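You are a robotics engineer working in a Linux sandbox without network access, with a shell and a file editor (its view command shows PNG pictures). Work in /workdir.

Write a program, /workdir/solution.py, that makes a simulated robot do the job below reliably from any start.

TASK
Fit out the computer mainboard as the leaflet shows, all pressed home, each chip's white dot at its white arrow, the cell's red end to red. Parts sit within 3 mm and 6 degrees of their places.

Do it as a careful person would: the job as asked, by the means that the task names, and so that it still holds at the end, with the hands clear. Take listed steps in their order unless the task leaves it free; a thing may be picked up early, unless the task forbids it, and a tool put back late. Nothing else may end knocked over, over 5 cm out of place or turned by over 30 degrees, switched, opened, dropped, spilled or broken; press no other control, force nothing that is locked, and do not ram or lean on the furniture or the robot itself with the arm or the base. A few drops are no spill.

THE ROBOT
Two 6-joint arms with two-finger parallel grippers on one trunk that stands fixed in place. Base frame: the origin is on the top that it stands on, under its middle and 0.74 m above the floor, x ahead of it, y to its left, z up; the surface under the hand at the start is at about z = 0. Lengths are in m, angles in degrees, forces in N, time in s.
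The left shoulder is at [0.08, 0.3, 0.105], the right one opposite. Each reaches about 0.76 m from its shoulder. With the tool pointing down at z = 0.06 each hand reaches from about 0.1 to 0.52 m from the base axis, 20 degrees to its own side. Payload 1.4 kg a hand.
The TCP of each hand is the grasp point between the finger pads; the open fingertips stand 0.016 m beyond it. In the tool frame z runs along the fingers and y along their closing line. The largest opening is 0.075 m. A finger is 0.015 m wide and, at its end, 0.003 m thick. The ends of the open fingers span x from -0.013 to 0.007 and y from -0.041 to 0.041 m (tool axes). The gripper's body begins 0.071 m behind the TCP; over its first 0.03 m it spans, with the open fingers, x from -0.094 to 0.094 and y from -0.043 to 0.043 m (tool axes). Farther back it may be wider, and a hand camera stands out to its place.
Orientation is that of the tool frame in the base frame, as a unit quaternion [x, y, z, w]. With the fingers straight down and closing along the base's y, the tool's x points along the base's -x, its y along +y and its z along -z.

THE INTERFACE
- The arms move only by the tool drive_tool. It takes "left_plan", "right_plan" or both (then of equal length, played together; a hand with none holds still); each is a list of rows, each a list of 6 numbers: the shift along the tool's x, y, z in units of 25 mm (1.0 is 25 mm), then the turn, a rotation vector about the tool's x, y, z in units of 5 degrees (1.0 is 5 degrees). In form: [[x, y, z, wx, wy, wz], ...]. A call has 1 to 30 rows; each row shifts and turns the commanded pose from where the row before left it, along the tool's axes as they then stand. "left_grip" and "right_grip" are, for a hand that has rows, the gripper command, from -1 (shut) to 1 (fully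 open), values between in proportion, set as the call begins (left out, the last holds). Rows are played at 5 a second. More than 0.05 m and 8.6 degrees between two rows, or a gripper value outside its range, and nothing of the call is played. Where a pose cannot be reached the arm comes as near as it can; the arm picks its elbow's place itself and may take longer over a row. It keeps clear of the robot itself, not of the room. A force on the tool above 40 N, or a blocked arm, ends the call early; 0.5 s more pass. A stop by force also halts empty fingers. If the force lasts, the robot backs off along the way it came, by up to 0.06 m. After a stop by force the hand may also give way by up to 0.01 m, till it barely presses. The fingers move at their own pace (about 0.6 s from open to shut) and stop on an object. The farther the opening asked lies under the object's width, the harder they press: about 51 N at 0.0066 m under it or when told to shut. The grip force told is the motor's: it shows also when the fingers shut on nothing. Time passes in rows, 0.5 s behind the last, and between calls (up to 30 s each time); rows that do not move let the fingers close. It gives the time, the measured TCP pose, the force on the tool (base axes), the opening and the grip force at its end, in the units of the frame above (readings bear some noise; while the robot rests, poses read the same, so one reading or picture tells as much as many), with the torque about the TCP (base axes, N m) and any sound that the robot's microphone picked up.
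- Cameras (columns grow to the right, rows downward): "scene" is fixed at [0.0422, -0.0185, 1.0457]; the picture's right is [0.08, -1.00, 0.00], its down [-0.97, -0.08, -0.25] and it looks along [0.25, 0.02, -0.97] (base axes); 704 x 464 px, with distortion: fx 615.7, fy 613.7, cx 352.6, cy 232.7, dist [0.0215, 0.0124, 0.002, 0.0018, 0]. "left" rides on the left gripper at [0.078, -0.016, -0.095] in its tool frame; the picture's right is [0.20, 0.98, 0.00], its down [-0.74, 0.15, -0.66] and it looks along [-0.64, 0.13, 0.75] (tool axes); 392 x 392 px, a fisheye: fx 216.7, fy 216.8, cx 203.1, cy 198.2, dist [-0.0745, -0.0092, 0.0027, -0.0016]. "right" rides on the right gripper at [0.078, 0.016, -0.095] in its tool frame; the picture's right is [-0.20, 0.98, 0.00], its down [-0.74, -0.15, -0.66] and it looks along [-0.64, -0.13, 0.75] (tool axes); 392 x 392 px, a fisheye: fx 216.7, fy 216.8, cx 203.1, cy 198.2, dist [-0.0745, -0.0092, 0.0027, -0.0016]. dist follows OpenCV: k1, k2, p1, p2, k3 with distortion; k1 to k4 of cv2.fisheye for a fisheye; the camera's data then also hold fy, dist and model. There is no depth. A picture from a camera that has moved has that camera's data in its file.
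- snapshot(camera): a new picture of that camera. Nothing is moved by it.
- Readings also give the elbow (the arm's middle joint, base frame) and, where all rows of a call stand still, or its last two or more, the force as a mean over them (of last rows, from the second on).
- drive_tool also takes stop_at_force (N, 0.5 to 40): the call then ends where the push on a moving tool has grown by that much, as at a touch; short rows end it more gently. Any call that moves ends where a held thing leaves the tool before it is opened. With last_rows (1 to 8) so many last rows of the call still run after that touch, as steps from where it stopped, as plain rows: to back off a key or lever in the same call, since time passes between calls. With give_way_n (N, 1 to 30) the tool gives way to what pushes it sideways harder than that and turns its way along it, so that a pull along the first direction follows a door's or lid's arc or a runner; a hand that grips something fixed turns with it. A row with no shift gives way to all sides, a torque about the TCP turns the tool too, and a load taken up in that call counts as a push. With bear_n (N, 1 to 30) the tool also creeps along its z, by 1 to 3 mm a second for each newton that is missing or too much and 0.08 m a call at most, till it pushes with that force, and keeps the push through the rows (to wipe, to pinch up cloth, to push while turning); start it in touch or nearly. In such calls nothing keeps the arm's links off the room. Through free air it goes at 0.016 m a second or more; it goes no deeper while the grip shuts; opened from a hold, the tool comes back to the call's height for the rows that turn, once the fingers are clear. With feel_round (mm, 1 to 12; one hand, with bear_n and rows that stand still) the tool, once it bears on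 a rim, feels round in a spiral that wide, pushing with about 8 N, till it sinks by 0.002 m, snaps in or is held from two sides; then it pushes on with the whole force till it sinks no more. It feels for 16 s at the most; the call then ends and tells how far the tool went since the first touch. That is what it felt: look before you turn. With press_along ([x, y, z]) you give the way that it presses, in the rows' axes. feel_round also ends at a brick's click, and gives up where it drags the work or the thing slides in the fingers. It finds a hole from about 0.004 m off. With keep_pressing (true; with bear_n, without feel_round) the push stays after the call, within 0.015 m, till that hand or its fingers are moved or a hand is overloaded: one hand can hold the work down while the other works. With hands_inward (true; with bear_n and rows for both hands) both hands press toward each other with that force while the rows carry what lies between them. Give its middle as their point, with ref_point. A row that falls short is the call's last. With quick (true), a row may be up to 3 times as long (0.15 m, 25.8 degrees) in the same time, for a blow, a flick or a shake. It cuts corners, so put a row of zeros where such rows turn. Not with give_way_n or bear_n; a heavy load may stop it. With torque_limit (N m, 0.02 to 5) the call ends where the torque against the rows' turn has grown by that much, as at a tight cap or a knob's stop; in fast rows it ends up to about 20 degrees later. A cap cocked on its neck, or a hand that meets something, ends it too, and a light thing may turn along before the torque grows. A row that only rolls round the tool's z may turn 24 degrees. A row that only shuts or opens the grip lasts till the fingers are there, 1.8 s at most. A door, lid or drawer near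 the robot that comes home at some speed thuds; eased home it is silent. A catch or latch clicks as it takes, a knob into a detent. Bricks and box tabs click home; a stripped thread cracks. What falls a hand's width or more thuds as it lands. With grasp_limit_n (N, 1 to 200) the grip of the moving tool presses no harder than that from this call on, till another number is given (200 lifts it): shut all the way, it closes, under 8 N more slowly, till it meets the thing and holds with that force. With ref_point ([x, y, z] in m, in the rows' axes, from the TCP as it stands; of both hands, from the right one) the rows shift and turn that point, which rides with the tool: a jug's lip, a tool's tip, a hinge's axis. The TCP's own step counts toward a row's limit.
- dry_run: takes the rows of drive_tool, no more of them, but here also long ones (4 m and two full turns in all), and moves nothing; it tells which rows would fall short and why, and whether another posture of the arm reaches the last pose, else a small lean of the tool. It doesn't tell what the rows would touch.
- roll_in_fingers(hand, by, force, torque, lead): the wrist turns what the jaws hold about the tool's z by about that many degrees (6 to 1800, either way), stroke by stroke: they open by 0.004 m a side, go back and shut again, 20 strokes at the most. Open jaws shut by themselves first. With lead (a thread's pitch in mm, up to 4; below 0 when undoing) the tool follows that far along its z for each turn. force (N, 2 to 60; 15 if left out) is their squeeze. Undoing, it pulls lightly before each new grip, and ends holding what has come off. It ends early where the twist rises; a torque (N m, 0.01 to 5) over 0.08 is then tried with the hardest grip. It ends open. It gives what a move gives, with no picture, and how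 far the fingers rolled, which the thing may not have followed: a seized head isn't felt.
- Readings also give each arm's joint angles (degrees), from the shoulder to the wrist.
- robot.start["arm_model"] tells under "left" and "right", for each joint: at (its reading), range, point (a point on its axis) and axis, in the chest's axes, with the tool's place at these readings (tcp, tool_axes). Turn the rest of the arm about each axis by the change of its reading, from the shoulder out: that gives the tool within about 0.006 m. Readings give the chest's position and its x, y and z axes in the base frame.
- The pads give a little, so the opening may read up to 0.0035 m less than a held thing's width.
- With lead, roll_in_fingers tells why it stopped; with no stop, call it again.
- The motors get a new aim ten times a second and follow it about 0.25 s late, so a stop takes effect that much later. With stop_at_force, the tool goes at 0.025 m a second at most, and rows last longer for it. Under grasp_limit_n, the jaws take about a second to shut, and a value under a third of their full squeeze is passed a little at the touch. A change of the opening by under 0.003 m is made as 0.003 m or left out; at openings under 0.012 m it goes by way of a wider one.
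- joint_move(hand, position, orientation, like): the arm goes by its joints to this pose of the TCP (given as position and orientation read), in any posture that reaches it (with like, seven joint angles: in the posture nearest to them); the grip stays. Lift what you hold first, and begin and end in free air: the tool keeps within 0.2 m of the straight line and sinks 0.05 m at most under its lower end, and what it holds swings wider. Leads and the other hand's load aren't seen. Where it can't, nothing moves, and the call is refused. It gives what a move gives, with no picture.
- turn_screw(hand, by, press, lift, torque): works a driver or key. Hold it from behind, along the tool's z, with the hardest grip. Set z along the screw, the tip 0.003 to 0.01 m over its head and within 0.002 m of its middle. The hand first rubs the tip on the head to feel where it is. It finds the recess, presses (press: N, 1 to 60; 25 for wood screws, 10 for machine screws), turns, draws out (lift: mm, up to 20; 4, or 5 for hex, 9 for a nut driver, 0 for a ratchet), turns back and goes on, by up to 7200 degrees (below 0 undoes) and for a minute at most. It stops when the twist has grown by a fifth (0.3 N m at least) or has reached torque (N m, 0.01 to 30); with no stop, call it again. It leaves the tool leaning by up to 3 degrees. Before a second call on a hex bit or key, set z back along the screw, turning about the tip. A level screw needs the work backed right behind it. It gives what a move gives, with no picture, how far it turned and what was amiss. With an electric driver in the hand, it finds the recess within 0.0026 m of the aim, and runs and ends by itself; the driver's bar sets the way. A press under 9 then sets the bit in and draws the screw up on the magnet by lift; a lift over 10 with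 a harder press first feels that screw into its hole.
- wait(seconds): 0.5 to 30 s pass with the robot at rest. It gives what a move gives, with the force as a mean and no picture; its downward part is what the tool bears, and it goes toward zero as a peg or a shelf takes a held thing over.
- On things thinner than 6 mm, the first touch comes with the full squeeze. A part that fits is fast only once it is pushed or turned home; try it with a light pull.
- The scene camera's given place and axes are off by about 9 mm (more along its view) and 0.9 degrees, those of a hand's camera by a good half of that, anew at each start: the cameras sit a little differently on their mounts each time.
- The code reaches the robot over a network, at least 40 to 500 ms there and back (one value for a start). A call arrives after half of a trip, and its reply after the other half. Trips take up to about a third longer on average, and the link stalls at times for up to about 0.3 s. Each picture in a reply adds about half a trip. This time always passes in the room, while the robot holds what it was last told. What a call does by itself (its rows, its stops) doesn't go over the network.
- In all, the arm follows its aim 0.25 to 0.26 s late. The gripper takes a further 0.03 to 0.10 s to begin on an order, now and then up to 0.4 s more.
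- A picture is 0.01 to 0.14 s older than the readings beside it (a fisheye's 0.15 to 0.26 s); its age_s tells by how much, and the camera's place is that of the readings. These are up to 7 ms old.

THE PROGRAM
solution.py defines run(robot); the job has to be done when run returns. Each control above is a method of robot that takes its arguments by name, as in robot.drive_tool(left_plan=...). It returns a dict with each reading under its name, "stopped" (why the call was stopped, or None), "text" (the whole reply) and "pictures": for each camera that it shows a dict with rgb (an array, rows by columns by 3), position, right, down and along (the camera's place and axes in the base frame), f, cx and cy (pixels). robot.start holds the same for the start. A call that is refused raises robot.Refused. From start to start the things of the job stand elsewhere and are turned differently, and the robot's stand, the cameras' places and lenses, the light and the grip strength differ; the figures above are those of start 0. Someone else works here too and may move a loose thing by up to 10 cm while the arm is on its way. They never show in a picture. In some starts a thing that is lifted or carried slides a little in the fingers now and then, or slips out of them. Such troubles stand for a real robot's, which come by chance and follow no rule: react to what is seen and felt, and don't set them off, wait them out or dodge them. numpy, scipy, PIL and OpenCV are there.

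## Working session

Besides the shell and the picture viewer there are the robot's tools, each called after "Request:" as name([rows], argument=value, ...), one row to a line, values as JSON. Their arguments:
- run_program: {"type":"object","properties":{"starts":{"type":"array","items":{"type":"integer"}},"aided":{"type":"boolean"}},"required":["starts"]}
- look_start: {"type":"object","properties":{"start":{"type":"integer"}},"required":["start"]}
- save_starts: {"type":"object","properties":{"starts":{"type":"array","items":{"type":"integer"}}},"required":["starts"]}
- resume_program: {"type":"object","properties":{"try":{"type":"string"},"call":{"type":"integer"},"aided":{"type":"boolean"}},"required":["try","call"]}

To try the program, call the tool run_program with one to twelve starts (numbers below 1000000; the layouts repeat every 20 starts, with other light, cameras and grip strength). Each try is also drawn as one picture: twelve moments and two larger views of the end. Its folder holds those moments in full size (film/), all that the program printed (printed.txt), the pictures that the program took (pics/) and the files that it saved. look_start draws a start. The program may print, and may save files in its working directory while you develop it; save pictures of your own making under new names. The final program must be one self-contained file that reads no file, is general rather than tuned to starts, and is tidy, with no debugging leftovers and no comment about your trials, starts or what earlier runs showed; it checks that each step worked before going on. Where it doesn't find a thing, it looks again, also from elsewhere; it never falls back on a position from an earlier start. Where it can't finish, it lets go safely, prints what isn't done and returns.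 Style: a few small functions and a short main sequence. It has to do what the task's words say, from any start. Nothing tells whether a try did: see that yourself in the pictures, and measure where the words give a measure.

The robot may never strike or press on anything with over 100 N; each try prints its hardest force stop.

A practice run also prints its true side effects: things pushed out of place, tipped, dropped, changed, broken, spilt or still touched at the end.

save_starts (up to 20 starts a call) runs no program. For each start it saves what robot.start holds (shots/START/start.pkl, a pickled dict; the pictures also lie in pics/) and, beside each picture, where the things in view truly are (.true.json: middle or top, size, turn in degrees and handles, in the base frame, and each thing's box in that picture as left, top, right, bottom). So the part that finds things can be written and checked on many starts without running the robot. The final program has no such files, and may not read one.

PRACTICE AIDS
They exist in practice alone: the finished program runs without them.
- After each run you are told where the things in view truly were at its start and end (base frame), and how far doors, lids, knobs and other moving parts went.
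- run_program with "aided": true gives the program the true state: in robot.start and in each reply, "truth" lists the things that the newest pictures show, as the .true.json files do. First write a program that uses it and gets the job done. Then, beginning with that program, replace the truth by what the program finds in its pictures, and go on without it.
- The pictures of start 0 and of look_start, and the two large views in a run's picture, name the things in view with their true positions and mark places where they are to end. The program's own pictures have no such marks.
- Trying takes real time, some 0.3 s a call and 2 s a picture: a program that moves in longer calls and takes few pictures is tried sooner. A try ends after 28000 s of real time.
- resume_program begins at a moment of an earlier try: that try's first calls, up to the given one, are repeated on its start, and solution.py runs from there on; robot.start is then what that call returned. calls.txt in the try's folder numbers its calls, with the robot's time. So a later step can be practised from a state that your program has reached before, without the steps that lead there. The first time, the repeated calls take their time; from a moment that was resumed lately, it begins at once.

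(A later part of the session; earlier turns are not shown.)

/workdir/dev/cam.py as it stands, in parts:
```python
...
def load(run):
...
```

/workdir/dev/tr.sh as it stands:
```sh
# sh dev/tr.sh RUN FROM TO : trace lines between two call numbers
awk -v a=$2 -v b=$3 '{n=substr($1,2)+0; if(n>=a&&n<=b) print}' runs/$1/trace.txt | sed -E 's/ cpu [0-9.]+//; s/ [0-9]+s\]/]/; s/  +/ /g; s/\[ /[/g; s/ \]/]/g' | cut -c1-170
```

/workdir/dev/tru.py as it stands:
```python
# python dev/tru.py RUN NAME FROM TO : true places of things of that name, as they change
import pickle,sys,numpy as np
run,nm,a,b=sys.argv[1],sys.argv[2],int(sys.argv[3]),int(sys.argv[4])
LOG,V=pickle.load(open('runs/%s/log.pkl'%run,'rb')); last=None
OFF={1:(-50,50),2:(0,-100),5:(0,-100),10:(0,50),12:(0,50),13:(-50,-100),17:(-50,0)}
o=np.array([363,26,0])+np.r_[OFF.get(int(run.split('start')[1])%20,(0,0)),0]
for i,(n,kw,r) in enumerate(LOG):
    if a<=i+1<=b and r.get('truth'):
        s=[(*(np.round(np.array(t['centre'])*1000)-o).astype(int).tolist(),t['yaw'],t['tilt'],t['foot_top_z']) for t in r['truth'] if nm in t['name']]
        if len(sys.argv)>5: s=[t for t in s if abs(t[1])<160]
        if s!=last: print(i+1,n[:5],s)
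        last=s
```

```bash
cd /workdir && cat dev/wrap.py; cat dev/presses.py; cat dev/run.py
```

```text
# ======== development logging
import pickle, time, traceback
np.set_printoptions(precision=2, suppress=True, linewidth=200)
LOG, VIEWS, EVENTS, STATE = [], [], [], dict(tag='', truth={}, t=0)
CAP = 1500
_F = open('trace.txt', 'w')
def say(*a):
    print('[%d %.0fs]' % (len(LOG), STATE['t']), *a, file=_F, flush=True)
class Rec:
    def __init__(s, robot): s.robot = robot; s.start = robot.start; s.Refused = robot.Refused
    def __getattr__(s, name):
        def call(**kw):
            if len(LOG) - STATE.get('dry', 0) > CAP: raise RuntimeError('call cap')
            r = getattr(s.robot, name)(**kw); LOG.append((name, kw, {k: v for k, v in r.items() if k != 'pictures'})); STATE['t'] = r.get('time', STATE['t'])
            x = extra_text(r); STATE['dry'] = STATE.get('dry', 0) + (name == 'dry_run')
            if x and name == 'drive_tool': say('   TEXT', x[:200])
            return r
        return call
def extra_text(r):
    return ' | '.join(l for l in r['text'].split('\n') if l and not l.startswith(('time', 'left_', 'right_', 'chest', 'left joints', 'right joints', 'stops so far')))
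def hook(owner, name):
    def deco(f):
        g = globals() if owner is None else None
        old = g[name] if g else getattr(owner, name)
        new = lambda *a, **k: f(old, *a, **k)
        if g: g[name] = new
        else: setattr(owner, name, new)
    return deco
def brief(T): return '(%.1f %.1f %.1f yaw %.0f tilt %.0f)' % (*T[:3, 3], np.degrees(np.arctan2(-T[0, 1], T[1, 1])), np.degrees(np.arccos(min(1, abs(T[2, 2])))) if T[2, 2] < -0.5 and 0 else np.degrees(np.arccos(np.clip(T[2, 2], -1, 1))))
def world_miss(A, B): return (step(A, B).reshape(2, 3) @ A[:3, :3].T).ravel()
@hook(Arm, 'look')
def _(old, arm, view=None):
    T, st, t = arm.T, arm.stand, time.process_time(); v = old(arm, view)
    say('  look %d %s' % (len(VIEWS), arm.side[0]), arm.T[:3, 3].round(), 'corr', world_miss(T, arm.T).round(1), 'fit %.2f' % v.fit, 'RESTAND' + brief(arm.stand @ inv(st)) if arm.stand is not st else '', 'cpu %.1f' % (time.process_time() - t))
    VIEWS.append(dict(T=v.T, tool=arm.T, open=arm.opening, fit=v.fit, count=0, tag=STATE['tag'], f=v.focal, c=v.centre, bend=v.bend, tint=v.tint, side=arm.side, call=len(LOG), stand=arm.stand,
                      parts={p.name: p.T for p in arm.scene.parts}, load=(arm.part.name, arm.held) if arm.part else None, joints=arm.joints))
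    return v
@hook(Arm, 'settle')
def _(old, arm, T, within, tries):
    n = len(LOG); r = old(arm, T, within, tries); say('  settle n=%d' % (len(LOG) - n), world_miss(T, arm.T)); return r
@hook(Arm, 'fit_fingers')
def _(old, arm, *a):
    m = arm.mount; r = old(arm, *a); say('fingers', r, (arm.mount @ inv(m))[:3, 3], STATE['al'][-1]); return r
@hook(Arm, 'drive')
def _(old, arm, *a, **k):
    try: return old(arm, *a, **k)
    finally:
        if STATE.get('press') is not None:
            r = LOG[-1][2]; say('   press', world_miss(STATE['press'], arm.T @ arm.held), 'F', np.array(r.get(arm.side + '_mean force', r[arm.side + '_ft_force'])).round(1), 'o %.1f' % arm.opening)
@hook(None, 'press')
def _(old, arm, part, home):
    STATE['press'] = min(part.homes, key=lambda h: abs(h - home).sum())
    try: return old(arm, part, home)
    finally: STATE['press'] = None
@hook(None, 'set_on')
def _(old, arm, home, *a):
    n = len(LOG); r = old(arm, home, *a); say('  set_on', r, 'n=%d' % (len(LOG) - n), world_miss(home, arm.T @ arm.held)); return r
@hook(None, 'measured')
def _(old, scene, part, T, views):
    r = old(scene, part, T, views); say('  measured q %.2f' % r[0], STATE['al'][-1], brief(r[2] @ pose(*part.middle))); return r
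@hook(None, 'press_on_top')
def _(old, *a):
    say('TROUBLE top press'); print(STATE['tag'], 'top press', len(LOG)); old(*a)
@hook(None, 'look_at_load')
def _(old, arm, *a):
    h = arm.held; STATE['al'] = []; old(arm, *a); say('  in hand', step(pose(), pose(z=4 - TIP) @ arm.held @ inv(h) @ pose(z=TIP - 4)), STATE['al'][-2:], 'o %.1f' % arm.opening)
@hook(None, 'align')
def _(old, *a, **k):
    r = old(*a, **k); STATE.setdefault('al', []).append('%.2f/%d' % r[2:]); return r
@hook(None, 'recheck')
def _(old, arm, part, planned):
    T = part.T
    try: old(arm, part, planned)
    finally: say('  recheck', world_miss(T, part.last), STATE['al'][-2:], 'q', STATE.get('q'))
@hook(None, 'quality_of')
def _(old, part, Ts, *a):
    r = STATE['q'] = old(part, Ts, *a)
    if len(Ts) > 1 or (part.spread is None and len(a[0]) == 1): say('  quality', part.name, r)
    return r
@hook(None, 'lying')
def _(old, part, *a):
    t = time.process_time(); r = old(part, *a); say('  lying', part.name, brief(r[0] @ pose(*part.middle)), 'q %.2f cpu %.1f' % (r[1], time.process_time() - t)); return r
@hook(None, 'inspect')
def _(old, scene, part, T):
    r = old(scene, part, T); say(' inspect', r, STATE['al'][-1], brief(part.T @ pose(*part.middle)) if r else ''); return r
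@hook(None, 'dot_lead')
def _(old, chip, views):
    r = old(chip, views)
    if abs(r) < 30: say('  dot', chip.name, '%.1f' % r)
    return r
@hook(None, 'find_kit')
def _(old, *a):
    r = old(*a); say('  kit', brief(r[0]), '%.2f' % r[1]); return r
@hook(None, 'plan')
def _(old, arms, part):
    t = time.process_time(); r = old(arms, part)
    if r is None: say('TROUBLE no plan', brief(part.T)); print(part.name, 'no plan', len(LOG)); return r
    arm, g, T = r
    say('PLAN', part.name, arm.side, 'from', brief(part.T), 'to', brief(T), 'w %.0f slant %.0f/%.0f yaw %.0f tip %.1f cpu %.1f' % (g.width, slant(part.T @ g.T), slant(T @ g.T), np.degrees(np.arctan2(-(T @ g.T)[0, 1], (T @ g.T)[1, 1])), (g.T @ [0, 0, TIP, 1])[2], time.process_time() - t)); return r
@hook(None, 'find_leaflet')
def _(old, scene, views):
    old(scene, views); say(' leaflet', STATE['al'][-1], brief(scene.fixed[-1].T))
@hook(None, 'pick')
def _(old, arm, part, grip):
    try:
        r = old(arm, part, grip)
        if not r: say('TROUBLE missed'); print(part.name, 'missed', len(LOG))
        return r
    finally: say(' picked o %.1f' % arm.opening)
@hook(None, 'attempt')
def _(old, subject, action, *a):
    STATE['tag'] = subject; say('=====', subject)
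    def inner(*b):
        try: action(*b)
        except Trouble as e: say('TROUBLE', e); raise type(e)('%s [%d]' % (e, len(LOG)))
    return old(subject, inner, *a)
@hook(None, 'run')
def _(old, robot):
    try: old(Rec(robot))
    except Exception: print(traceback.format_exc()[-1500:])
    finally:
        print('calls', len(LOG), 'looks', len(VIEWS), 'time %.0f cpu %.0f' % (STATE['t'], time.process_time()), 'dry', STATE.get('dry', 0))
        pickle.dump((LOG, VIEWS), open('log.pkl', 'wb'))
import sys,re,glob
for run in sys.argv[1:]:
  for d in sorted(glob.glob('runs/'+run+'*')):
    print('##',d); name='';cur=[];pick='';last='';hand=''
    def flush():
        global cur
        if cur: print('  %-14s'%name[:14],' '.join(cur))
        cur=[]
    for l in open(d+'/trace.txt'):
        n=l.split()[0][1:]
        m=re.search(r'===== (.*)',l)
        if m: flush(); name=m.group(1); continue
        v=re.findall(r'-?\d+\.?\d*',l.split(']',1)[1])
        if 'settle' in l:
            flush(); last='n%s(%s %s %s)'%tuple([v[0]]+['%.1f'%float(a) for a in v[1:4]])
        elif 'picked' in l: print('  %-14s'%name[:14],'[%s] PICK'%n,last,'o',v[0])
        elif '   press' in l:
            if not cur: cur=['  [%s]'%n,last,'at(%.1f %.1f)'%(float(v[0]),float(v[1]))]
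            cur.append('%.1f@%.0f'%(float(v[2]),float(v[8])))
        elif 'heard' in l: cur.append(l.split('heard:')[1].strip().upper()[:12])
        elif 'TROUBLE' in l and 'nowhere' not in l and 'no way' not in l and 'no longer' not in l: flush(); print('  !!',l.strip()[:80])
    flush()
exec(open('/workdir/dev/lib.py').read())
_load('e_plan','f_job')
class Run:
    def __init__(s,name):
        s.d=glob.glob('/workdir/runs/'+name)[0]; s.LOG,s.V=pickle.load(open(s.d+'/log.pkl','rb'))
        s.files=sorted([f for f in glob.glob(s.d+'/pics/*.png') if not f.split('/')[-1].startswith('000_')],key=lambda f:int(f.split('/')[-1].split('_')[0]))
        s.nsnap=np.cumsum([l[0]=='snapshot' for l in s.LOG]); s.scene=SCENE; s.P={p.name:p for p in SCENE.parts}
    def view(s,i):
        d=s.V[i]; v=View.__new__(View); v.rgb=cv2.imread(s.files[s.nsnap[d['call']-1]-1])[...,::-1].astype(np.float32)
        v.T,v.focal,v.centre,v.bend,v.tint,v.fit,v.d=d['T'],d['f'],d['c'],d['bend'],d['tint'],d['fit'],d
        v.hand=hand_at(d['tool'],d['open'])+[Thing(trunk_shape(-1 if d['side']=='left' else 1),d['stand'])]
        if d['load']: v.hand.append(s.P[d['load'][0]].at(d['tool']@d['load'][1]))
        return v
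    def set(s,i):
        for n,T in s.V[i]['parts'].items(): s.P[n].T=T; s.P[n].last=T
    def between(s,a,b): return [i for i,d in enumerate(s.V) if a<=d['call']<=b]
SCENE=Scene()
```

```bash
cd /workdir && python dev/tru.py 017_start90 memory 430 820 | cut -c1-200 | head -40; sh dev/tr.sh 017_start90 425 471 | cut -c1-170; sh dev/tr.sh 017_start90 740 820 | cut -c1-170 | head -80
```

```text
430 drive [(-23, -96, 43, -90.0, 2, [0.031, 0.055]), (-1, -95, 39, -90.0, 0, [0.028, 0.05]), (-42, -255, 24, -90.0, 9, [0.014, 0.035]), (-3, -255, 24, -90.0, 9, [0.014, 0.035])]
431 drive [(-23, -96, 42, -90.0, 3, [0.029, 0.054]), (-1, -95, 39, -90.0, 0, [0.028, 0.05]), (-42, -255, 24, -90.0, 9, [0.014, 0.035]), (-3, -255, 24, -90.0, 9, [0.014, 0.035])]
432 drive [(-23, -95, 41, -90.0, 3, [0.029, 0.053]), (-1, -95, 39, -90.0, 0, [0.028, 0.05]), (-42, -255, 24, -90.0, 9, [0.014, 0.035]), (-3, -255, 24, -90.0, 9, [0.014, 0.035])]
436 drive [(-22, -94, 53, -90.0, 3, [0.041, 0.065]), (-1, -95, 39, -90.0, 0, [0.028, 0.05]), (-42, -255, 24, -90.0, 9, [0.014, 0.035]), (-3, -255, 24, -90.0, 9, [0.014, 0.035])]
438 drive [(-24, -97, 47, -90.0, 3, [0.034, 0.06]), (-1, -95, 39, -90.0, 0, [0.028, 0.05]), (-42, -255, 24, -90.0, 9, [0.014, 0.035]), (-3, -255, 24, -90.0, 9, [0.014, 0.035])]
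439 drive [(-24, -96, 48, -90.0, 3, [0.035, 0.06]), (-1, -95, 39, -90.0, 0, [0.028, 0.05]), (-42, -255, 24, -90.0, 9, [0.014, 0.035]), (-3, -255, 24, -90.0, 9, [0.014, 0.035])]
440 drive [(-24, -96, 48, -90.0, 3, [0.035, 0.061]), (-1, -95, 39, -90.0, 0, [0.028, 0.05]), (-42, -255, 24, -90.0, 9, [0.014, 0.035]), (-3, -255, 24, -90.0, 9, [0.014, 0.035])]
442 drive [(-24, -97, 46, -90.0, 3, [0.033, 0.058]), (-1, -95, 39, -90.0, 0, [0.028, 0.05]), (-42, -255, 24, -90.0, 9, [0.014, 0.035]), (-3, -255, 24, -90.0, 9, [0.014, 0.035])]
443 drive [(-25, -96, 46, -90.0, 3, [0.034, 0.058]), (-1, -95, 39, -90.0, 0, [0.028, 0.05]), (-42, -255, 24, -90.0, 9, [0.014, 0.035]), (-3, -255, 24, -90.0, 9, [0.014, 0.035])]
445 drive [(-23, -96, 48, -90.0, 3, [0.035, 0.06]), (-1, -95, 39, -90.0, 0, [0.028, 0.05]), (-42, -255, 24, -90.0, 9, [0.014, 0.035]), (-3, -255, 24, -90.0, 9, [0.014, 0.035])]
446 drive [(-23, -96, 48, -91.0, 3, [0.035, 0.06]), (-1, -95, 39, -90.0, 0, [0.028, 0.05]), (-42, -255, 24, -90.0, 9, [0.014, 0.035]), (-3, -255, 24, -90.0, 9, [0.014, 0.035])]
447 drive [(-23, -96, 46, -91.0, 3, [0.033, 0.058]), (-1, -95, 39, -90.0, 0, [0.028, 0.05]), (-42, -255, 24, -90.0, 9, [0.014, 0.035]), (-3, -255, 24, -90.0, 9, [0.014, 0.035])]
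448 drive [(-24, -97, 42, -90.0, 3, [0.029, 0.055]), (-1, -95, 39, -90.0, 0, [0.028, 0.05]), (-42, -255, 24, -90.0, 9, [0.014, 0.035]), (-3, -255, 24, -90.0, 9, [0.014, 0.035])]
449 drive [(-24, -97, 42, -90.0, 4, [0.029, 0.055]), (-1, -95, 39, -90.0, 0, [0.028, 0.05]), (-42, -255, 24, -90.0, 9, [0.014, 0.035]), (-3, -255, 24, -90.0, 9, [0.014, 0.035])]
452 drive [(-24, -97, 42, -90.0, 4, [0.028, 0.055]), (-1, -95, 39, -90.0, 0, [0.028, 0.05]), (-42, -255, 24, -90.0, 9, [0.014, 0.035]), (-3, -255, 24, -90.0, 9, [0.014, 0.035])]
453 drive [(-24, -97, 42, -90.0, 4, [0.029, 0.055]), (-1, -95, 39, -90.0, 0, [0.028, 0.05]), (-42, -255, 24, -90.0, 9, [0.014, 0.035]), (-3, -255, 24, -90.0, 9, [0.014, 0.035])]
455 drive [(-23, -95, 54, -90.0, 3, [0.041, 0.067]), (-1, -95, 39, -90.0, 0, [0.028, 0.05]), (-42, -255, 24, -90.0, 9, [0.014, 0.035]), (-3, -255, 24, -90.0, 9, [0.014, 0.035])]
457 drive [(-23, -95, 51, -90.0, 3, [0.038, 0.064]), (-1, -95, 39, -90.0, 0, [0.028, 0.05]), (-42, -255, 24, -90.0, 9, [0.014, 0.035]), (-3, -255, 24, -90.0, 9, [0.014, 0.035])]
458 drive [(-23, -96, 49, -90.0, 4, [0.035, 0.062]), (-1, -95, 39, -90.0, 0, [0.028, 0.05]), (-42, -255, 24, -90.0, 9, [0.014, 0.035]), (-3, -255, 24, -90.0, 9, [0.014, 0.035])]
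460 drive [(-23, -95, 46, -90.0, 3, [0.033, 0.058]), (-1, -95, 39, -90.0, 0, [0.028, 0.05]), (-42, -255, 24, -90.0, 9, [0.014, 0.035]), (-3, -255, 24, -90.0, 9, [0.014, 0.035])]
463 drive [(-23, -95, 44, -90.0, 3, [0.031, 0.057]), (-1, -95, 39, -90.0, 0, [0.028, 0.05]), (-42, -255, 24, -90.0, 9, [0.014, 0.035]), (-3, -255, 24, -90.0, 9, [0.014, 0.035])]
464 drive [(-23, -96, 42, -90.0, 3, [0.029, 0.054]), (-1, -95, 39, -90.0, 0, [0.028, 0.05]), (-42, -255, 24, -90.0, 9, [0.014, 0.035]), (-3, -255, 24, -90.0, 9, [0.014, 0.035])]
465 drive [(-23, -96, 41, -90.0, 3, [0.029, 0.054]), (-1, -95, 39, -90.0, 0, [0.028, 0.05]), (-42, -255, 24, -90.0, 9, [0.014, 0.035]), (-3, -255, 24, -90.0, 9, [0.014, 0.035])]
467 drive [(-23, -95, 41, -90.0, 3, [0.029, 0.053]), (-1, -95, 39, -90.0, 0, [0.028, 0.05]), (-42, -255, 24, -90.0, 9, [0.014, 0.035]), (-3, -255, 24, -90.0, 9, [0.014, 0.035])]
470 drive [(-22, -97, 50, -90.0, 3, [0.038, 0.063]), (-1, -95, 39, -90.0, 0, [0.028, 0.05]), (-42, -255, 24, -90.0, 9, [0.014, 0.035]), (-3, -255, 24, -90.0, 9, [0.014, 0.035])]
473 drive [(-22, -96, 50, -90.0, 3, [0.037, 0.063]), (-1, -95, 39, -90.0, 0, [0.028, 0.05]), (-42, -255, 24, -90.0, 9, [0.014, 0.035]), (-3, -255, 24, -90.0, 9, [0.014, 0.035])]
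474 drive [(-22, -96, 50, -90.0, 3, [0.037, 0.062]), (-1, -95, 39, -90.0, 0, [0.028, 0.05]), (-42, -255, 24, -90.0, 9, [0.014, 0.035]), (-3, -255, 24, -90.0, 9, [0.014, 0.035])]
476 drive [(-25, -93, 47, -90.0, 3, [0.034, 0.06]), (-1, -95, 39, -90.0, 0, [0.028, 0.05]), (-42, -255, 24, -90.0, 9, [0.014, 0.035]), (-3, -255, 24, -90.0, 9, [0.014, 0.035])]
477 drive [(-25, -93, 45, -90.0, 3, [0.033, 0.058]), (-1, -95, 39, -90.0, 0, [0.028, 0.05]), (-42, -255, 24, -90.0, 9, [0.014, 0.035]), (-3, -255, 24, -90.0, 9, [0.014, 0.035])]
481 drive [(-24, -93, 45, -90.0, 3, [0.033, 0.058]), (-1, -95, 39, -90.0, 0, [0.028, 0.05]), (-42, -255, 24, -90.0, 9, [0.014, 0.035]), (-3, -255, 24, -90.0, 9, [0.014, 0.035])]
484 drive [(-25, -93, 45, -90.0, 3, [0.033, 0.058]), (-1, -95, 39, -90.0, 0, [0.028, 0.05]), (-42, -255, 24, -90.0, 9, [0.014, 0.035]), (-3, -255, 24, -90.0, 9, [0.014, 0.035])]
485 drive [(-25, -93, 45, -90.0, 3, [0.033, 0.057]), (-1, -95, 39, -90.0, 0, [0.028, 0.05]), (-42, -255, 24, -90.0, 9, [0.014, 0.035]), (-3, -255, 24, -90.0, 9, [0.014, 0.035])]
486 drive [(-25, -93, 44, -90.0, 1, [0.033, 0.055]), (-1, -95, 39, -90.0, 0, [0.028, 0.05]), (-42, -255, 24, -90.0, 9, [0.014, 0.035]), (-3, -255, 24, -90.0, 9, [0.014, 0.035])]
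489 drive [(-24, -97, 50, -90.0, 2, [0.039, 0.062]), (-1, -95, 39, -90.0, 0, [0.028, 0.05]), (-42, -255, 24, -90.0, 9, [0.014, 0.035]), (-3, -255, 24, -90.0, 9, [0.014, 0.035])]
491 drive [(-21, -95, 51, -90.0, 2, [0.04, 0.063]), (-1, -95, 39, -90.0, 0, [0.028, 0.05]), (-42, -255, 24, -90.0, 9, [0.014, 0.035]), (-3, -255, 24, -90.0, 9, [0.014, 0.035])]
492 drive [(-23, -96, 49, -90.0, 2, [0.037, 0.061]), (-1, -95, 39, -90.0, 0, [0.028, 0.05]), (-42, -255, 24, -90.0, 9, [0.014, 0.035]), (-3, -255, 24, -90.0, 9, [0.014, 0.035])]
494 drive [(-23, -97, 44, -90.0, 2, [0.032, 0.056]), (-1, -95, 39, -90.0, 0, [0.028, 0.05]), (-42, -255, 24, -90.0, 9, [0.014, 0.035]), (-3, -255, 24, -90.0, 9, [0.014, 0.035])]
495 drive [(-23, -97, 43, -90.0, 2, [0.031, 0.055]), (-1, -95, 39, -90.0, 0, [0.028, 0.05]), (-42, -255, 24, -90.0, 9, [0.014, 0.035]), (-3, -255, 24, -90.0, 9, [0.014, 0.035])]
496 drive [(-24, -97, 43, -90.0, 2, [0.031, 0.055]), (-1, -95, 39, -90.0, 0, [0.028, 0.05]), (-42, -255, 24, -90.0, 9, [0.014, 0.035]), (-3, -255, 24, -90.0, 9, [0.014, 0.035])]
497 drive [(-24, -97, 42, -90.0, 4, [0.029, 0.055]), (-1, -95, 39, -90.0, 0, [0.028, 0.05]), (-42, -255, 24, -90.0, 9, [0.014, 0.035]), (-3, -255, 24, -90.0, 9, [0.014, 0.035])]
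[425] look 72 r [-23. -95. 66.] corr [-0.3 0.1 -0.1 -0. 0. 0.1] fit 0.69 
[425] in hand [0.01 0.03 0. -0.01 0.03 0.01] ['0.67/28', '0.68/27'] o 2.7
[428] settle n=3 [-0.32 -0.19 -0.93 -0.01 0.17 0.02]
[429] set_on True n=4 [0.08 0.41 4.77 -0. -0.16 -0.22]
[430] press [-0.34 -0.18 2.57 0.32 0.01 -0.34] F [1.2 1.5 9.8] o 2.7
[431] press [-0.37 -0.18 -0.14 0.16 0.01 -0.23] F [-0.4 0.4 15.9] o 2.7
[432] press [-0.69 0.35 -1.84 0.32 0.01 -0.26] F [-0.8 -0.4 23.5] o 2.7
[433] press [-1.98 -0.82 -3.75 0.06 0.42 -0.18] F [-1. -0.5 28.2] o 2.7
[434] press [0.04 -0.56 0.78 0.24 -0.23 -0.2] F [-2.2 -1.7 1.1] o 2.7
[435] look 73 r [-23. -95. 57.] corr [-0.2 0.7 0.5 0.1 -0.1 0.1] fit 0.69 
[435] in hand [0.04 0.05 -0. -0.03 -0.03 0.01] ['0.72/33', '0.76/35'] o 2.7
[437] look 74 r [-22. -94. 69.] corr [0. -0. -0.9 -0.1 0.1 -0.] fit 0.68 
[437] in hand [-0.06 -0.12 -0.03 0.04 0.01 0.02] ['0.83/30', '0.83/30'] o 2.7
[440] settle n=3 [0.12 -0.43 -1.39 -0.27 0.14 -0.01]
[441] look 75 r [-23. -96. 64.] corr [-0.2 -0.2 0.4 0. 0.1 0.] fit 0.69 
[441] in hand [0.06 0.07 0.02 -0.03 -0.03 0.06] ['0.62/32', '0.67/34'] o 2.7
[447] settle n=6 [0.38 -0.03 0.19 0.05 -0.02 -0.18]
[448] set_on True n=7 [0.29 -0.67 2.4 -0.12 -0.01 0.14]
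[449] press [-1.29 -0.08 0.9 -0.19 -0.26 0.15] F [1.4 1.7 10.4] o 2.7
[450] press [-1.63 -0.16 -0.41 -0.2 -0.1 0.09] F [1.2 2.5 18.6] o 2.7
[451] press [-1.95 0.35 -1.22 -0.12 0.14 0.03] F [-2.9 -3. 23.9] o 2.7
[452] press [-2.92 -1.35 -4.73 -0.62 0.45 0.03] F [0.7 2. 30.2] o 2.7
[453] press [-0.84 -0.73 1.51 -0.27 -0.34 0.14] F [-1.3 -1.1 2.9] o 2.7
[454] look 76 r [-24. -97. 58.] corr [0.3 -0.4 0.5 0. -0.1 -0.1] fit 0.67 
[454] in hand [0.03 0.02 -0. -0. -0.04 0.03] ['0.78/36', '0.76/35'] o 2.7
[456] look 77 r [-23. -95. 70.] corr [-0. 0.2 -0.5 0. -0.1 0.] fit 0.70 
[456] in hand [-0.04 -0.03 -0.02 -0.01 0.08 -0.01] ['0.60/26', '0.68/27'] o 2.7
[458] settle n=2 [0.01 -0.41 -0.62 -0.18 -0.11 0.01]
[459] look 78 r [-23. -96. 65.] corr [-0. -0.2 0.1 -0.1 0.1 0.] fit 0.68 
[459] in hand [-0.05 -0.06 -0.04 0. 0.05 -0.06] ['0.61/30', '0.55/30'] o 2.7
[462] settle n=3 [-0.41 0.35 -0. -0.02 -0. 0.1]
[463] set_on True n=4 [-0.34 0.16 4.29 -0.03 0.16 0.12]
[464] press [-0.15 0.25 1.19 0.53 0.58 0.03] F [1.3 2.9 11.2] o 2.7
[465] press [-0.29 0.37 -0.72 0.45 0.66 -0.] F [-0.2 1.3 19.2] o 2.7
[466] press [-1.09 0.34 -1.74 0.44 0.98 0.01] F [-1.2 0.2 25.9] o 2.7
[467] press [-2.32 -0.9 -6.55 0.02 1.38 -0.02] F [-0.1 1.4 30.4] o 2.7
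[468] press [0.27 0.05 0.9 0.62 0.34 0.03] F [2.7 3. 4.9] o 2.7
[469] look 79 r [-23. -96. 57.] corr [-0.1 0. 0.6 0. 0. -0.1] fit 0.70 
[469] in hand [0.07 0.08 0.01 -0.03 -0.03 -0.03] ['0.84/38', '0.86/39'] o 2.7
[471] look 80 r [-22. -97. 66.] corr [0.3 0.2 -0.5 -0. 0.1 0.] fit 0.69 
[471] in hand [-0.07 -0.08 -0.03 0.02 0.07 -0.03] ['0.62/21', '0.62/20'] o 2.7
[741] look 142 r [-162. -214. 76.] corr [-0.4 0.3 0.4 -0.2 -0.2 -0.1] fit 0.76 
[744] look 143 r [-175. -214. 75.] corr [-0.3 0.2 -0.3 0.1 -0.1 0.2] fit 0.57 
[744] lying heat sink (-167.4 -228.1 13.7 yaw -173 tilt 134) q 0.58
[744] measured q 0.49 0.65/335 (-169.4 -224.2 12.9 yaw 9 tilt 179)
[744] measured q 0.42 0.56/129 (-165.0 -229.2 15.9 yaw -171 tilt 132)
[744] measured q 0.44 0.83/1087 (-169.4 -224.2 8.6 yaw -171 tilt 1)
[744] measured q 0.68 0.61/149 (-169.8 -224.5 9.3 yaw -171 tilt 90)
[744] measured q 0.57 0.62/316 (-168.7 -228.6 12.8 yaw -171 tilt 179)
[744] measured q 0.55 0.70/154 (-173.5 -225.0 9.1 yaw -171 tilt 90)
[744] measured q 0.45 0.83/1088 (-169.4 -224.2 8.5 yaw -171 tilt 1)
[744] measured q 0.35 0.66/1001 (-169.9 -220.6 8.4 yaw -171 tilt 0)
[744] measured q 0.31 0.57/948 (-168.9 -227.9 8.5 yaw -171 tilt 1)
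[744] inspect True 0.57/948 (-169.4 -224.2 8.5 yaw -171 tilt 1)
[744] PLAN heat sink left from (-169.4 -224.2 17.5 yaw -171 tilt 1) to (48.0 30.0 51.0 yaw -0 tilt 0) w 19 slant 8/8 yaw 90 tip -10.0
[747] look 144 l [-168. -221. 58.] corr [0. -0.1 -0.2 0.1 -0. -0.] fit 0.81 
[747] recheck [-0.05 0.29 -0. -0. -0. -0.18] ['0.76/393', '0.33/164'] q [0.67]
[749] look 145 l [-169. -219. 32.] corr [-0.2 0.2 -0.4 0. 0.1 0.] fit 0.78 
[749] recheck [0.11 -0.72 -0. -0. 0. -0.11] ['0.88/373', '0.39/148'] q [0.63]
[750] settle n=1 [-0.57 1.15 0.49 0.15 0.18 0.09]
[760] settle n=10 [-0.84 0.85 0.21 -0.32 -0.17 -0.09]
[762] picked o 18.0
[765] look 146 l [48. 25. 74.] corr [-0.1 -0.1 0.4 0. 0.2 0.1] fit 0.69 
[765] in hand [-0.11 0.11 -0.03 0. -0.38 -0.14] ['0.56/207', '0.56/206'] o 18.0
[766] settle n=1 [0.81 -0.2 -0.77 -0.18 0.02 0.14]
[767] look 147 l [49. 27. 65.] corr [-0.1 0.1 -0.2 0. 0.1 0.1] fit 0.67 
[767] in hand [-0.07 -0.03 0. -0.01 -0.14 0.14] ['0.68/215', '0.69/216'] o 18.0
[774] settle n=7 [-0.12 0.5 0.46 0.1 0.19 0.08]
[779] settle n=4 [-0.19 0.58 -1.14 0.09 0.04 0.09]
[780] set_on True n=13 [0.26 0.52 3.56 0.08 -0.12 0.03]
[781] press [-0.69 0.56 0.37 0.1 0.35 0.2] F [-0.2 0.2 7.9] o 18.0
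[782] press [-1. 0.82 -1.01 0.19 0.43 0.15] F [0.5 -0.2 15.1] o 18.0
[783] TEXT heard: snap
[783] press [-2.06 1.24 -3.88 0.38 0.92 -0.05] F [0.4 -0.2 21.9] o 18.0
[784] press [-0.05 0.55 0.11 -0.31 0.31 -0.03] F [0.2 -0.8 1.9] o 18.0
[787] look 148 l [46. 29. 78.] corr [0.3 -0.2 -0.2 -0.1 -0.1 -0.2] fit 0.66 
[787] quality heat sink [0.37]
[787] ===== memory module 2
[790] look 149 r [-12. -105. 106.] corr [-0.2 -0.6 0.2 0.3 -0.1 0.] fit 0.80 
[792] look 150 r [-25. -84. 102.] corr [-0.5 -0.7 -0.2 -0. -0.1 -0.] fit 0.69 
[794] look 151 r [-27. -84. 102.] corr [-0.1 0. -0. 0. 0.1 -0.1] fit 0.65 
[794] lying memory module 2 (-23.2 -92.6 48.3 yaw 180 tilt 174) q 0.08
[794] measured q 0.06 0.77/166 (-22.9 -96.2 40.7 yaw -1 tilt 4)
[794] measured q -0.02 0.59/141 (-22.5 -95.7 47.7 yaw 179 tilt 174)
[794] measured q -0.43 0.45/123 (-21.9 -96.2 47.1 yaw 180 tilt 4)
[794] measured q -0.34 0.16/71 (-30.7 -88.6 53.4 yaw -178 tilt 90)
[794] measured q -0.08 0.72/148 (-22.4 -95.9 47.7 yaw 179 tilt 173)
[794] measured q -0.29 0.51/59 (-30.6 -90.4 51.0 yaw -178 tilt 90)
[794] measured q 0.06 0.77/166 (-22.9 -96.2 40.7 yaw -1 tilt 4)
[794] measured q -0.02 0.83/174 (-23.1 -96.2 41.2 yaw -1 tilt 6)
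[794] measured q -0.08 0.49/132 (-23.2 -100.0 41.9 yaw -0 tilt 6)
[794] measured q -0.00 0.77/170 (-23.2 -96.1 41.4 yaw -1 tilt 6)
[794] inspect True 0.77/170 (-23.1 -96.2 41.2 yaw -1 tilt 6)
[794] PLAN memory module 2 right from (-20.8 -95.8 51.5 yaw -1 tilt 6) to (-22.0 -95.0 49.0 yaw -0 tilt 0) w 4 slant 6/0 yaw 90 tip -10.0
[796] look 152 r [-19. -94. 77.] corr [0.5 0.6 0. 0.1 -0.2 0.2] fit 0.70 
[796] recheck [0.01 -0.14 0. 0. 0. 0.15] ['0.74/56', '0.18/16'] q [0.1]
[798] look 153 r [-19. -95. 72.] corr [0.2 0. -0.2 -0. -0. -0.1] fit 0.67 
[798] recheck [0.08 -0.14 -0. 0. 0. 0.26] ['0.54/64', '0.28/28'] q [0.12]
[799] settle n=1 [0.16 -1.19 -1.98 -0.63 0.28 0.05]
[800] settle n=1 [-0.13 0.42 0.2 0.42 0.06 -0.17]
[802] picked o 2.7
[805] look 154 r [-24. -96. 67.] corr [-0. -0.6 -0. -0.2 0.3 0.2] fit 0.64 
[805] in hand [-0.17 0.06 -0.01 0.04 -0.01 0.1] ['0.67/40', '0.77/39'] o 2.7
[807] settle n=2 [-0.09 -0.22 -0.87 0.06 -0.12 -0.]
[808] look 155 r [-23. -95. 64.] corr [-0.2 0. -0.1 -0. 0. -0.1] fit 0.65 
[808] in hand [-0.07 -0.01 -0.01 0.04 -0.06 0.06] ['0.67/37', '0.67/37'] o 2.7
[811] settle n=3 [0.32 0.07 1.18 0.11 -0.11 0.12]
[812] set_on True n=4 [-0.06 -0.12 4.68 0.12 -0.11 0.08]
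[813] press [-0.44 0.32 1.47 0.03 0.13 0.08] F [-0.4 -1.2 9.3] o 2.7
[814] TEXT heard: snap
[814] press [-0.93 0.76 -2.36 -0.07 0.69 0.16] F [-2. -3.1 16.] o 2.7
[815] press [-0.05 0.4 -0.34 -0.06 0.37 0.2] F [0.3 -0.1 2.3] o 2.7
[818] look 156 r [-24. -95. 83.] corr [-0.1 0.4 0.1 0.1 -0.2 0.] fit 0.71 
[818] quality memory module 2 [0.11]
[818] ===== parking
[818] ===== parking
```

```bash
cd /workdir && python - <<'E'
import pickle
LOG,V=pickle.load(open('runs/017_start90/log.pkl','rb'))
for i in range(len(LOG)-1,0,-1):
    t=LOG[i][2].get('truth')
    if t:
        print(i); 
        for x in t[:30]: print({k:v for k,v in x.items() if k not in ('box','handles')})
        break
E
```

```text
818
{'name': 'processor chip', 'centre': [0.411, 0.184, 0.033], 'size': [0.052, 0.016, 0.008], 'yaw': -90.0, 'tilt': 0, 'foot_top_z': [0.029, 0.037]}
{'name': 'video chip', 'centre': [0.411, 0.106, 0.033], 'size': [0.052, 0.016, 0.008], 'yaw': -90.0, 'tilt': 0, 'foot_top_z': [0.029, 0.037]}
{'name': 'clock crystal', 'centre': [0.411, 0.046, 0.033], 'size': [0.019, 0.012, 0.008], 'yaw': -90.0, 'tilt': 0, 'foot_top_z': [0.029, 0.037]}
{'name': 'red-spot program chip', 'centre': [0.363, 0.192, 0.033], 'size': [0.037, 0.016, 0.008], 'yaw': -90.0, 'tilt': 0, 'foot_top_z': [0.029, 0.037]}
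{'name': 'blue-spot program chip', 'centre': [0.363, 0.132, 0.033], 'size': [0.037, 0.016, 0.008], 'yaw': -90.0, 'tilt': 0, 'foot_top_z': [0.029, 0.037]}
{'name': 'sound chip', 'centre': [0.363, 0.072, 0.033], 'size': [0.037, 0.016, 0.008], 'yaw': -90.0, 'tilt': 0, 'foot_top_z': [0.029, 0.037]}
{'name': 'port chip', 'centre': [0.315, 0.184, 0.033], 'size': [0.052, 0.016, 0.008], 'yaw': -90.0, 'tilt': 0, 'foot_top_z': [0.029, 0.037]}
{'name': 'port chip', 'centre': [0.315, 0.106, 0.033], 'size': [0.052, 0.016, 0.008], 'yaw': -90.0, 'tilt': 0, 'foot_top_z': [0.029, 0.037]}
{'name': 'clock cell', 'centre': [0.415, 0.008, 0.039], 'size': [0.025, 0.014, 0.014], 'yaw': -90.0, 'tilt': 10, 'foot_top_z': [0.03, 0.047]}
{'name': 'ceramic fuse', 'centre': [0.313, 0.053, 0.038], 'size': [0.032, 0.006, 0.006], 'yaw': -91.0, 'tilt': 11, 'foot_top_z': [0.034, 0.042]}
{'name': 'modulator can', 'centre': [0.421, -0.043, 0.041], 'size': [0.044, 0.036, 0.024], 'yaw': -90.0, 'tilt': 0, 'foot_top_z': [0.029, 0.053]}
{'name': 'memory module', 'centre': [0.34, -0.018, 0.039], 'size': [0.089, 0.004, 0.021], 'yaw': -90.0, 'tilt': 1, 'foot_top_z': [0.029, 0.05]}
{'name': 'memory module', 'centre': [0.362, -0.019, 0.039], 'size': [0.089, 0.004, 0.021], 'yaw': -90.0, 'tilt': 0, 'foot_top_z': [0.028, 0.05]}
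{'name': 'memory module', 'centre': [0.318, -0.019, 0.04], 'size': [0.089, 0.004, 0.021], 'yaw': -90.0, 'tilt': 1, 'foot_top_z': [0.029, 0.052]}
{'name': 'memory module', 'centre': [0.296, -0.019, 0.039], 'size': [0.089, 0.004, 0.021], 'yaw': -90.0, 'tilt': 1, 'foot_top_z': [0.028, 0.05]}
{'name': 'heat sink', 'centre': [0.411, 0.106, 0.043], 'size': [0.057, 0.019, 0.018], 'yaw': -90.0, 'tilt': 0, 'foot_top_z': [0.035, 0.052]}
```

```bash
cd /workdir && sh dev/tr.sh 017_start90 392 425 | cut -c1-170; python dev/tru.py 017_start90 memory 395 430 | cut -c1-120 | head -30; echo; sh dev/tr.sh 017_start90 160 215 | cut -c1-170 | head -70
```

```text
[394] settle n=3 [0.27 -0.39 -0.22 -0.06 -0.14 -0.]
[395] look 66 r [-23. -96. 65.] corr [-0.1 -0.1 -0.1 -0.1 0.2 -0.1] fit 0.68 
[395] in hand [-0.02 0.06 0.01 -0.02 -0.04 0.07] ['0.61/30', '0.67/32'] o 2.7
[397] settle n=2 [-0.06 0.13 0.35 0.23 0.04 -0.11]
[398] set_on True n=3 [0.04 0.26 5.76 0.24 -0.12 -0.06]
[399] press [-0.63 0.43 2.26 0.48 -0.03 0.01] F [-1.3 -2.4 7.9] o 2.7
[400] press [-0.54 0.49 -0.06 0.15 0.13 0.21] F [-0.9 -1.1 15.8] o 2.7
[401] press [-0.92 0.84 -1.87 -0.02 0.28 0.2] F [0.2 0.1 24.7] o 2.7
[402] press [-2.12 -0.23 -4.99 -0.36 0.76 0.21] F [-0.8 -1. 28.5] o 2.7
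[403] press [0.14 -0.07 0.86 -0.01 -0.2 0.24] F [-1.2 -2.3 1.9] o 2.7
[404] look 67 r [-24. -95. 57.] corr [-0.4 0.3 0.5 0.1 -0.1 0.] fit 0.68 
[404] in hand [0.04 0.12 0.03 -0.01 -0.11 0.06] ['0.72/32', '0.72/32'] o 2.7
[406] look 68 r [-22. -94. 71.] corr [0. 0.1 -0.3 0. -0.1 0.1] fit 0.70 
[406] in hand [-0.02 -0.22 -0.04 0.05 0.03 -0.11] ['0.82/30', '0.82/31'] o 2.7
[407] settle n=1 [0.02 0.21 0.65 -0.28 -0.03 0.03]
[408] look 69 r [-23. -95. 66.] corr [-0. 0.3 -0. -0.1 0.1 -0.] fit 0.68 
[408] in hand [-0.04 0.11 0.01 -0.03 -0.03 0.08] ['0.62/30', '0.64/30'] o 2.7
[414] settle n=6 [-0.09 -0.57 0.1 -0.04 0.14 0.06]
[415] set_on True n=7 [-0.08 -0.3 5.11 0.04 0.06 0.11]
[416] press [-0.65 1.17 1.2 0.12 0.14 -0.07] F [-1.2 -2.2 8.6] o 2.7
[417] press [-0.76 1.34 -0.62 -0.05 0.46 -0.06] F [-0.4 0.1 17.2] o 2.7
[418] press [-1.23 1.69 -1.63 -0.05 0.46 -0.05] F [0. -0.4 25.6] o 2.7
[419] press [-2.43 0.3 -6.96 -0.48 1.18 0.02] F [-0.6 -0.9 29.5] o 2.7
[420] press [0.07 1.03 1.1 -0.04 0.14 -0.04] F [-0.5 -0.1 3.3] o 2.7
[421] look 70 r [-23. -95. 57.] corr [-0.1 -0.8 0.3 0.1 0. -0.] fit 0.70 
[421] in hand [0.08 0.1 0.03 -0.01 -0.07 0.03] ['0.70/32', '0.73/34'] o 2.7
[423] look 71 r [-22. -96. 68.] corr [0.1 0.4 -0.4 -0. -0. -0.] fit 0.71 
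[423] in hand [-0.05 -0.14 -0.03 0.01 0.05 -0.02] ['0.62/21', '0.65/22'] o 2.7
[424] settle n=1 [0.96 0.58 1.34 0.03 0.16 0.01]
[425] look 72 r [-23. -95. 66.] corr [-0.3 0.1 -0.1 -0. 0. 0.1] fit 0.69 
[425] in hand [0.01 0.03 0. -0.01 0.03 0.01] ['0.67/28', '0.68/27'] o 2.7
395 snaps [(-23, -96, 49, -91.0, 3, [0.036, 0.061]), (-1, -95, 39, -90.0, 0, [0.028, 0.05]), (-42, -255, 24, -90.0, 9, [
396 drive [(-24, -96, 46, -91.0, 2, [0.034, 0.058]), (-1, -95, 39, -90.0, 0, [0.028, 0.05]), (-42, -255, 24, -90.0, 9, [
397 drive [(-23, -96, 46, -91.0, 2, [0.034, 0.058]), (-1, -95, 39, -90.0, 0, [0.028, 0.05]), (-42, -255, 24, -90.0, 9, [
398 drive [(-23, -96, 45, -90.0, 2, [0.033, 0.057]), (-1, -95, 39, -90.0, 0, [0.028, 0.05]), (-42, -255, 24, -90.0, 9, [
399 drive [(-24, -96, 43, -90.0, 2, [0.031, 0.055]), (-1, -95, 39, -90.0, 0, [0.028, 0.05]), (-42, -255, 24, -90.0, 9, [
400 drive [(-24, -96, 41, -90.0, 3, [0.029, 0.054]), (-1, -95, 39, -90.0, 0, [0.028, 0.05]), (-42, -255, 24, -90.0, 9, [
401 drive [(-23, -95, 41, -90.0, 3, [0.029, 0.053]), (-1, -95, 39, -90.0, 0, [0.028, 0.05]), (-42, -255, 24, -90.0, 9, [
405 drive [(-22, -93, 55, -90.0, 3, [0.043, 0.067]), (-1, -95, 39, -90.0, 0, [0.028, 0.05]), (-42, -255, 24, -90.0, 9, [
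407 drive [(-23, -95, 50, -90.0, 3, [0.037, 0.062]), (-1, -95, 39, -90.0, 0, [0.028, 0.05]), (-42, -255, 24, -90.0, 9, [
409 drive [(-23, -96, 45, -90.0, 3, [0.032, 0.057]), (-1, -95, 39, -90.0, 0, [0.028, 0.05]), (-42, -255, 24, -90.0, 9, [
412 drive [(-23, -96, 45, -90.0, 3, [0.033, 0.057]), (-1, -95, 39, -90.0, 0, [0.028, 0.05]), (-42, -255, 24, -90.0, 9, [
414 drive [(-23, -96, 46, -90.0, 3, [0.033, 0.058]), (-1, -95, 39, -90.0, 0, [0.028, 0.05]), (-42, -255, 24, -90.0, 9, [
415 drive [(-23, -96, 45, -90.0, 3, [0.033, 0.057]), (-1, -95, 39, -90.0, 0, [0.028, 0.05]), (-42, -255, 24, -90.0, 9, [
416 drive [(-23, -96, 42, -90.0, 3, [0.03, 0.054]), (-1, -95, 39, -90.0, 0, [0.028, 0.05]), (-42, -255, 24, -90.0, 9, [0
417 drive [(-23, -95, 41, -90.0, 3, [0.029, 0.053]), (-1, -95, 39, -90.0, 0, [0.028, 0.05]), (-42, -255, 24, -90.0, 9, [
420 drive [(-23, -95, 41, -90.0, 2, [0.029, 0.053]), (-1, -95, 39, -90.0, 0, [0.028, 0.05]), (-42, -255, 24, -90.0, 9, [
422 drive [(-22, -96, 52, -90.0, 3, [0.039, 0.064]), (-1, -95, 39, -90.0, 0, [0.028, 0.05]), (-42, -255, 24, -90.0, 9, [
424 drive [(-23, -95, 50, -90.0, 2, [0.038, 0.062]), (-1, -95, 39, -90.0, 0, [0.028, 0.05]), (-42, -255, 24, -90.0, 9, [
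426 drive [(-24, -97, 43, -90.0, 3, [0.031, 0.056]), (-1, -95, 39, -90.0, 0, [0.028, 0.05]), (-42, -255, 24, -90.0, 9, [
428 drive [(-24, -96, 44, -90.0, 2, [0.032, 0.057]), (-1, -95, 39, -90.0, 0, [0.028, 0.05]), (-42, -255, 24, -90.0, 9, [
429 drive [(-23, -96, 44, -91.0, 2, [0.032, 0.056]), (-1, -95, 39, -90.0, 0, [0.028, 0.05]), (-42, -255, 24, -90.0, 9, [
430 drive [(-23, -96, 43, -90.0, 2, [0.031, 0.055]), (-1, -95, 39, -90.0, 0, [0.028, 0.05]), (-42, -255, 24, -90.0, 9, [

[160] look 31 l [-1. 116. 56.] corr [0. 0.3 0. 0.1 0.1 0.1] fit 0.80 
[160] in hand [-0.08 0.01 0.01 -0. 0.22 -0.] ['0.42/23', '0.42/23'] o 14.7
[162] settle n=2 [0.39 -0.07 -0.73 -0.01 0.25 0.08]
[163] set_on True n=3 [-0.03 0.33 1.77 0.06 0.01 -0.05]
[164] press [-0.61 1.21 0.49 0.31 0.07 0.13] F [-0.7 0.4 8.3] o 14.7
[165] press [-1.42 1.72 -0.69 0.39 0.15 0.03] F [-1.2 0.5 15.4] o 14.7
[166] TEXT heard: snap
[166] press [-3.79 2.24 -3.56 0.5 0.72 0.01] F [0. -0.7 22.6] o 14.7
[167] press [-0.32 0.82 0.07 0.13 -0.08 0.14] F [-0.1 -0.2 0.9] o 14.7
[170] look 32 l [-2. 116. 77.] corr [0.1 -0.4 -0.3 -0.1 -0. -0.1] fit 0.80 
[170] quality system chip [0.04]
[170] ===== letters chip
[170] PLAN letters chip left from (30.0 320.3 28.8 yaw -0 tilt 0) to (0.0 56.0 37.0 yaw -0 tilt 0) w 16 slant 0/0 yaw 90 tip -3.9
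[172] look 33 l [28. 321. 78.] corr [0.2 0.3 -0.3 0.2 -0. 0.] fit 0.84 
[172] recheck [0.12 0.04 0. 0. -0. -0.17] ['0.69/38', '0.71/40'] q [0.47]
[174] look 34 l [28. 321. 61.] corr [-0.4 -0.3 0. -0.1 0.2 -0.] fit 0.79 
[174] recheck [0.03 -0.05 0. 0. 0. 0.] ['0.69/38', '0.69/38'] q [0.45]
[175] settle n=1 [-0.63 0.82 -0.73 -0.05 0.31 0.14]
[182] settle n=7 [0.49 0.17 0.26 0.1 -0.02 0.19]
[183] TEXT stopped in row 3 (left hand): the held thing left the tool; the commanded pose is now the measured one
[183] picked o 0.0
[184] TROUBLE the left arm was stopped (stopped in row 3 (left hand): the held thing left the tool; the commanded pose is now the measured one)
[184] ===== letters chip
[184] PLAN letters chip left from (30.2 320.3 28.8 yaw -0 tilt 0) to (0.0 56.0 37.0 yaw -0 tilt 0) w 16 slant 0/0 yaw 90 tip -3.9
[186] look 35 l [31. 320. 72.] corr [0.2 0.2 0. 0. -0.1 0.1] fit 0.80 
[186] recheck [-0.04 -0.1 -0. 0. -0. 0.06] ['0.69/38', '0.64/39'] q [0.47]
[188] look 36 l [31. 320. 60.] corr [0.1 0.2 0.1 0. -0. -0.] fit 0.79 
[188] recheck [-0.07 0.03 0. 0. -0. 0.06] ['0.69/38', '0.66/37'] q [0.45]
[189] settle n=1 [-0.53 0.16 -0.59 0.17 0.16 0.06]
[195] settle n=6 [-0.2 -0.25 -0.39 0.07 -0.08 -0.16]
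[197] picked o 14.7
[200] look 37 l [0. 56. 65.] corr [-0.1 -0.3 0.4 -0.1 0. -0.1] fit 0.78 
[200] in hand [-0.43 0.13 -0.28 0. -0.08 -0.05] ['0.52/29', '0.51/28'] o 14.7
[201] settle n=1 [-0.73 0.38 -0.92 -0. 0.21 -0.08]
[202] look 38 l [-1. 55. 56.] corr [-0.1 -0.2 -0.1 0.1 0. -0.] fit 0.76 
[202] in hand [-0.06 0.05 -0.04 0. 0.02 -0.02] ['0.45/28', '0.46/28'] o 14.7
[211] settle n=9 [-0.07 -0.27 -0.16 0.11 -0. -0.06]
[212] set_on True n=10 [-0.77 0.1 1.95 0.11 -0. -0.09]
[213] press [-1.45 0.7 -0.04 0.19 0.07 -0.02] F [-1.9 0.6 8.3] o 14.7
[214] press [-2.49 1.46 -1.39 0.45 0.47 -0.04] F [-1.3 -0. 16.4] o 14.7
[215] TEXT heard: snap
[215] press [-3.92 1.96 -4.54 0.73 1.18 -0.12] F [-1.8 0.3 22.4] o 14.7
```

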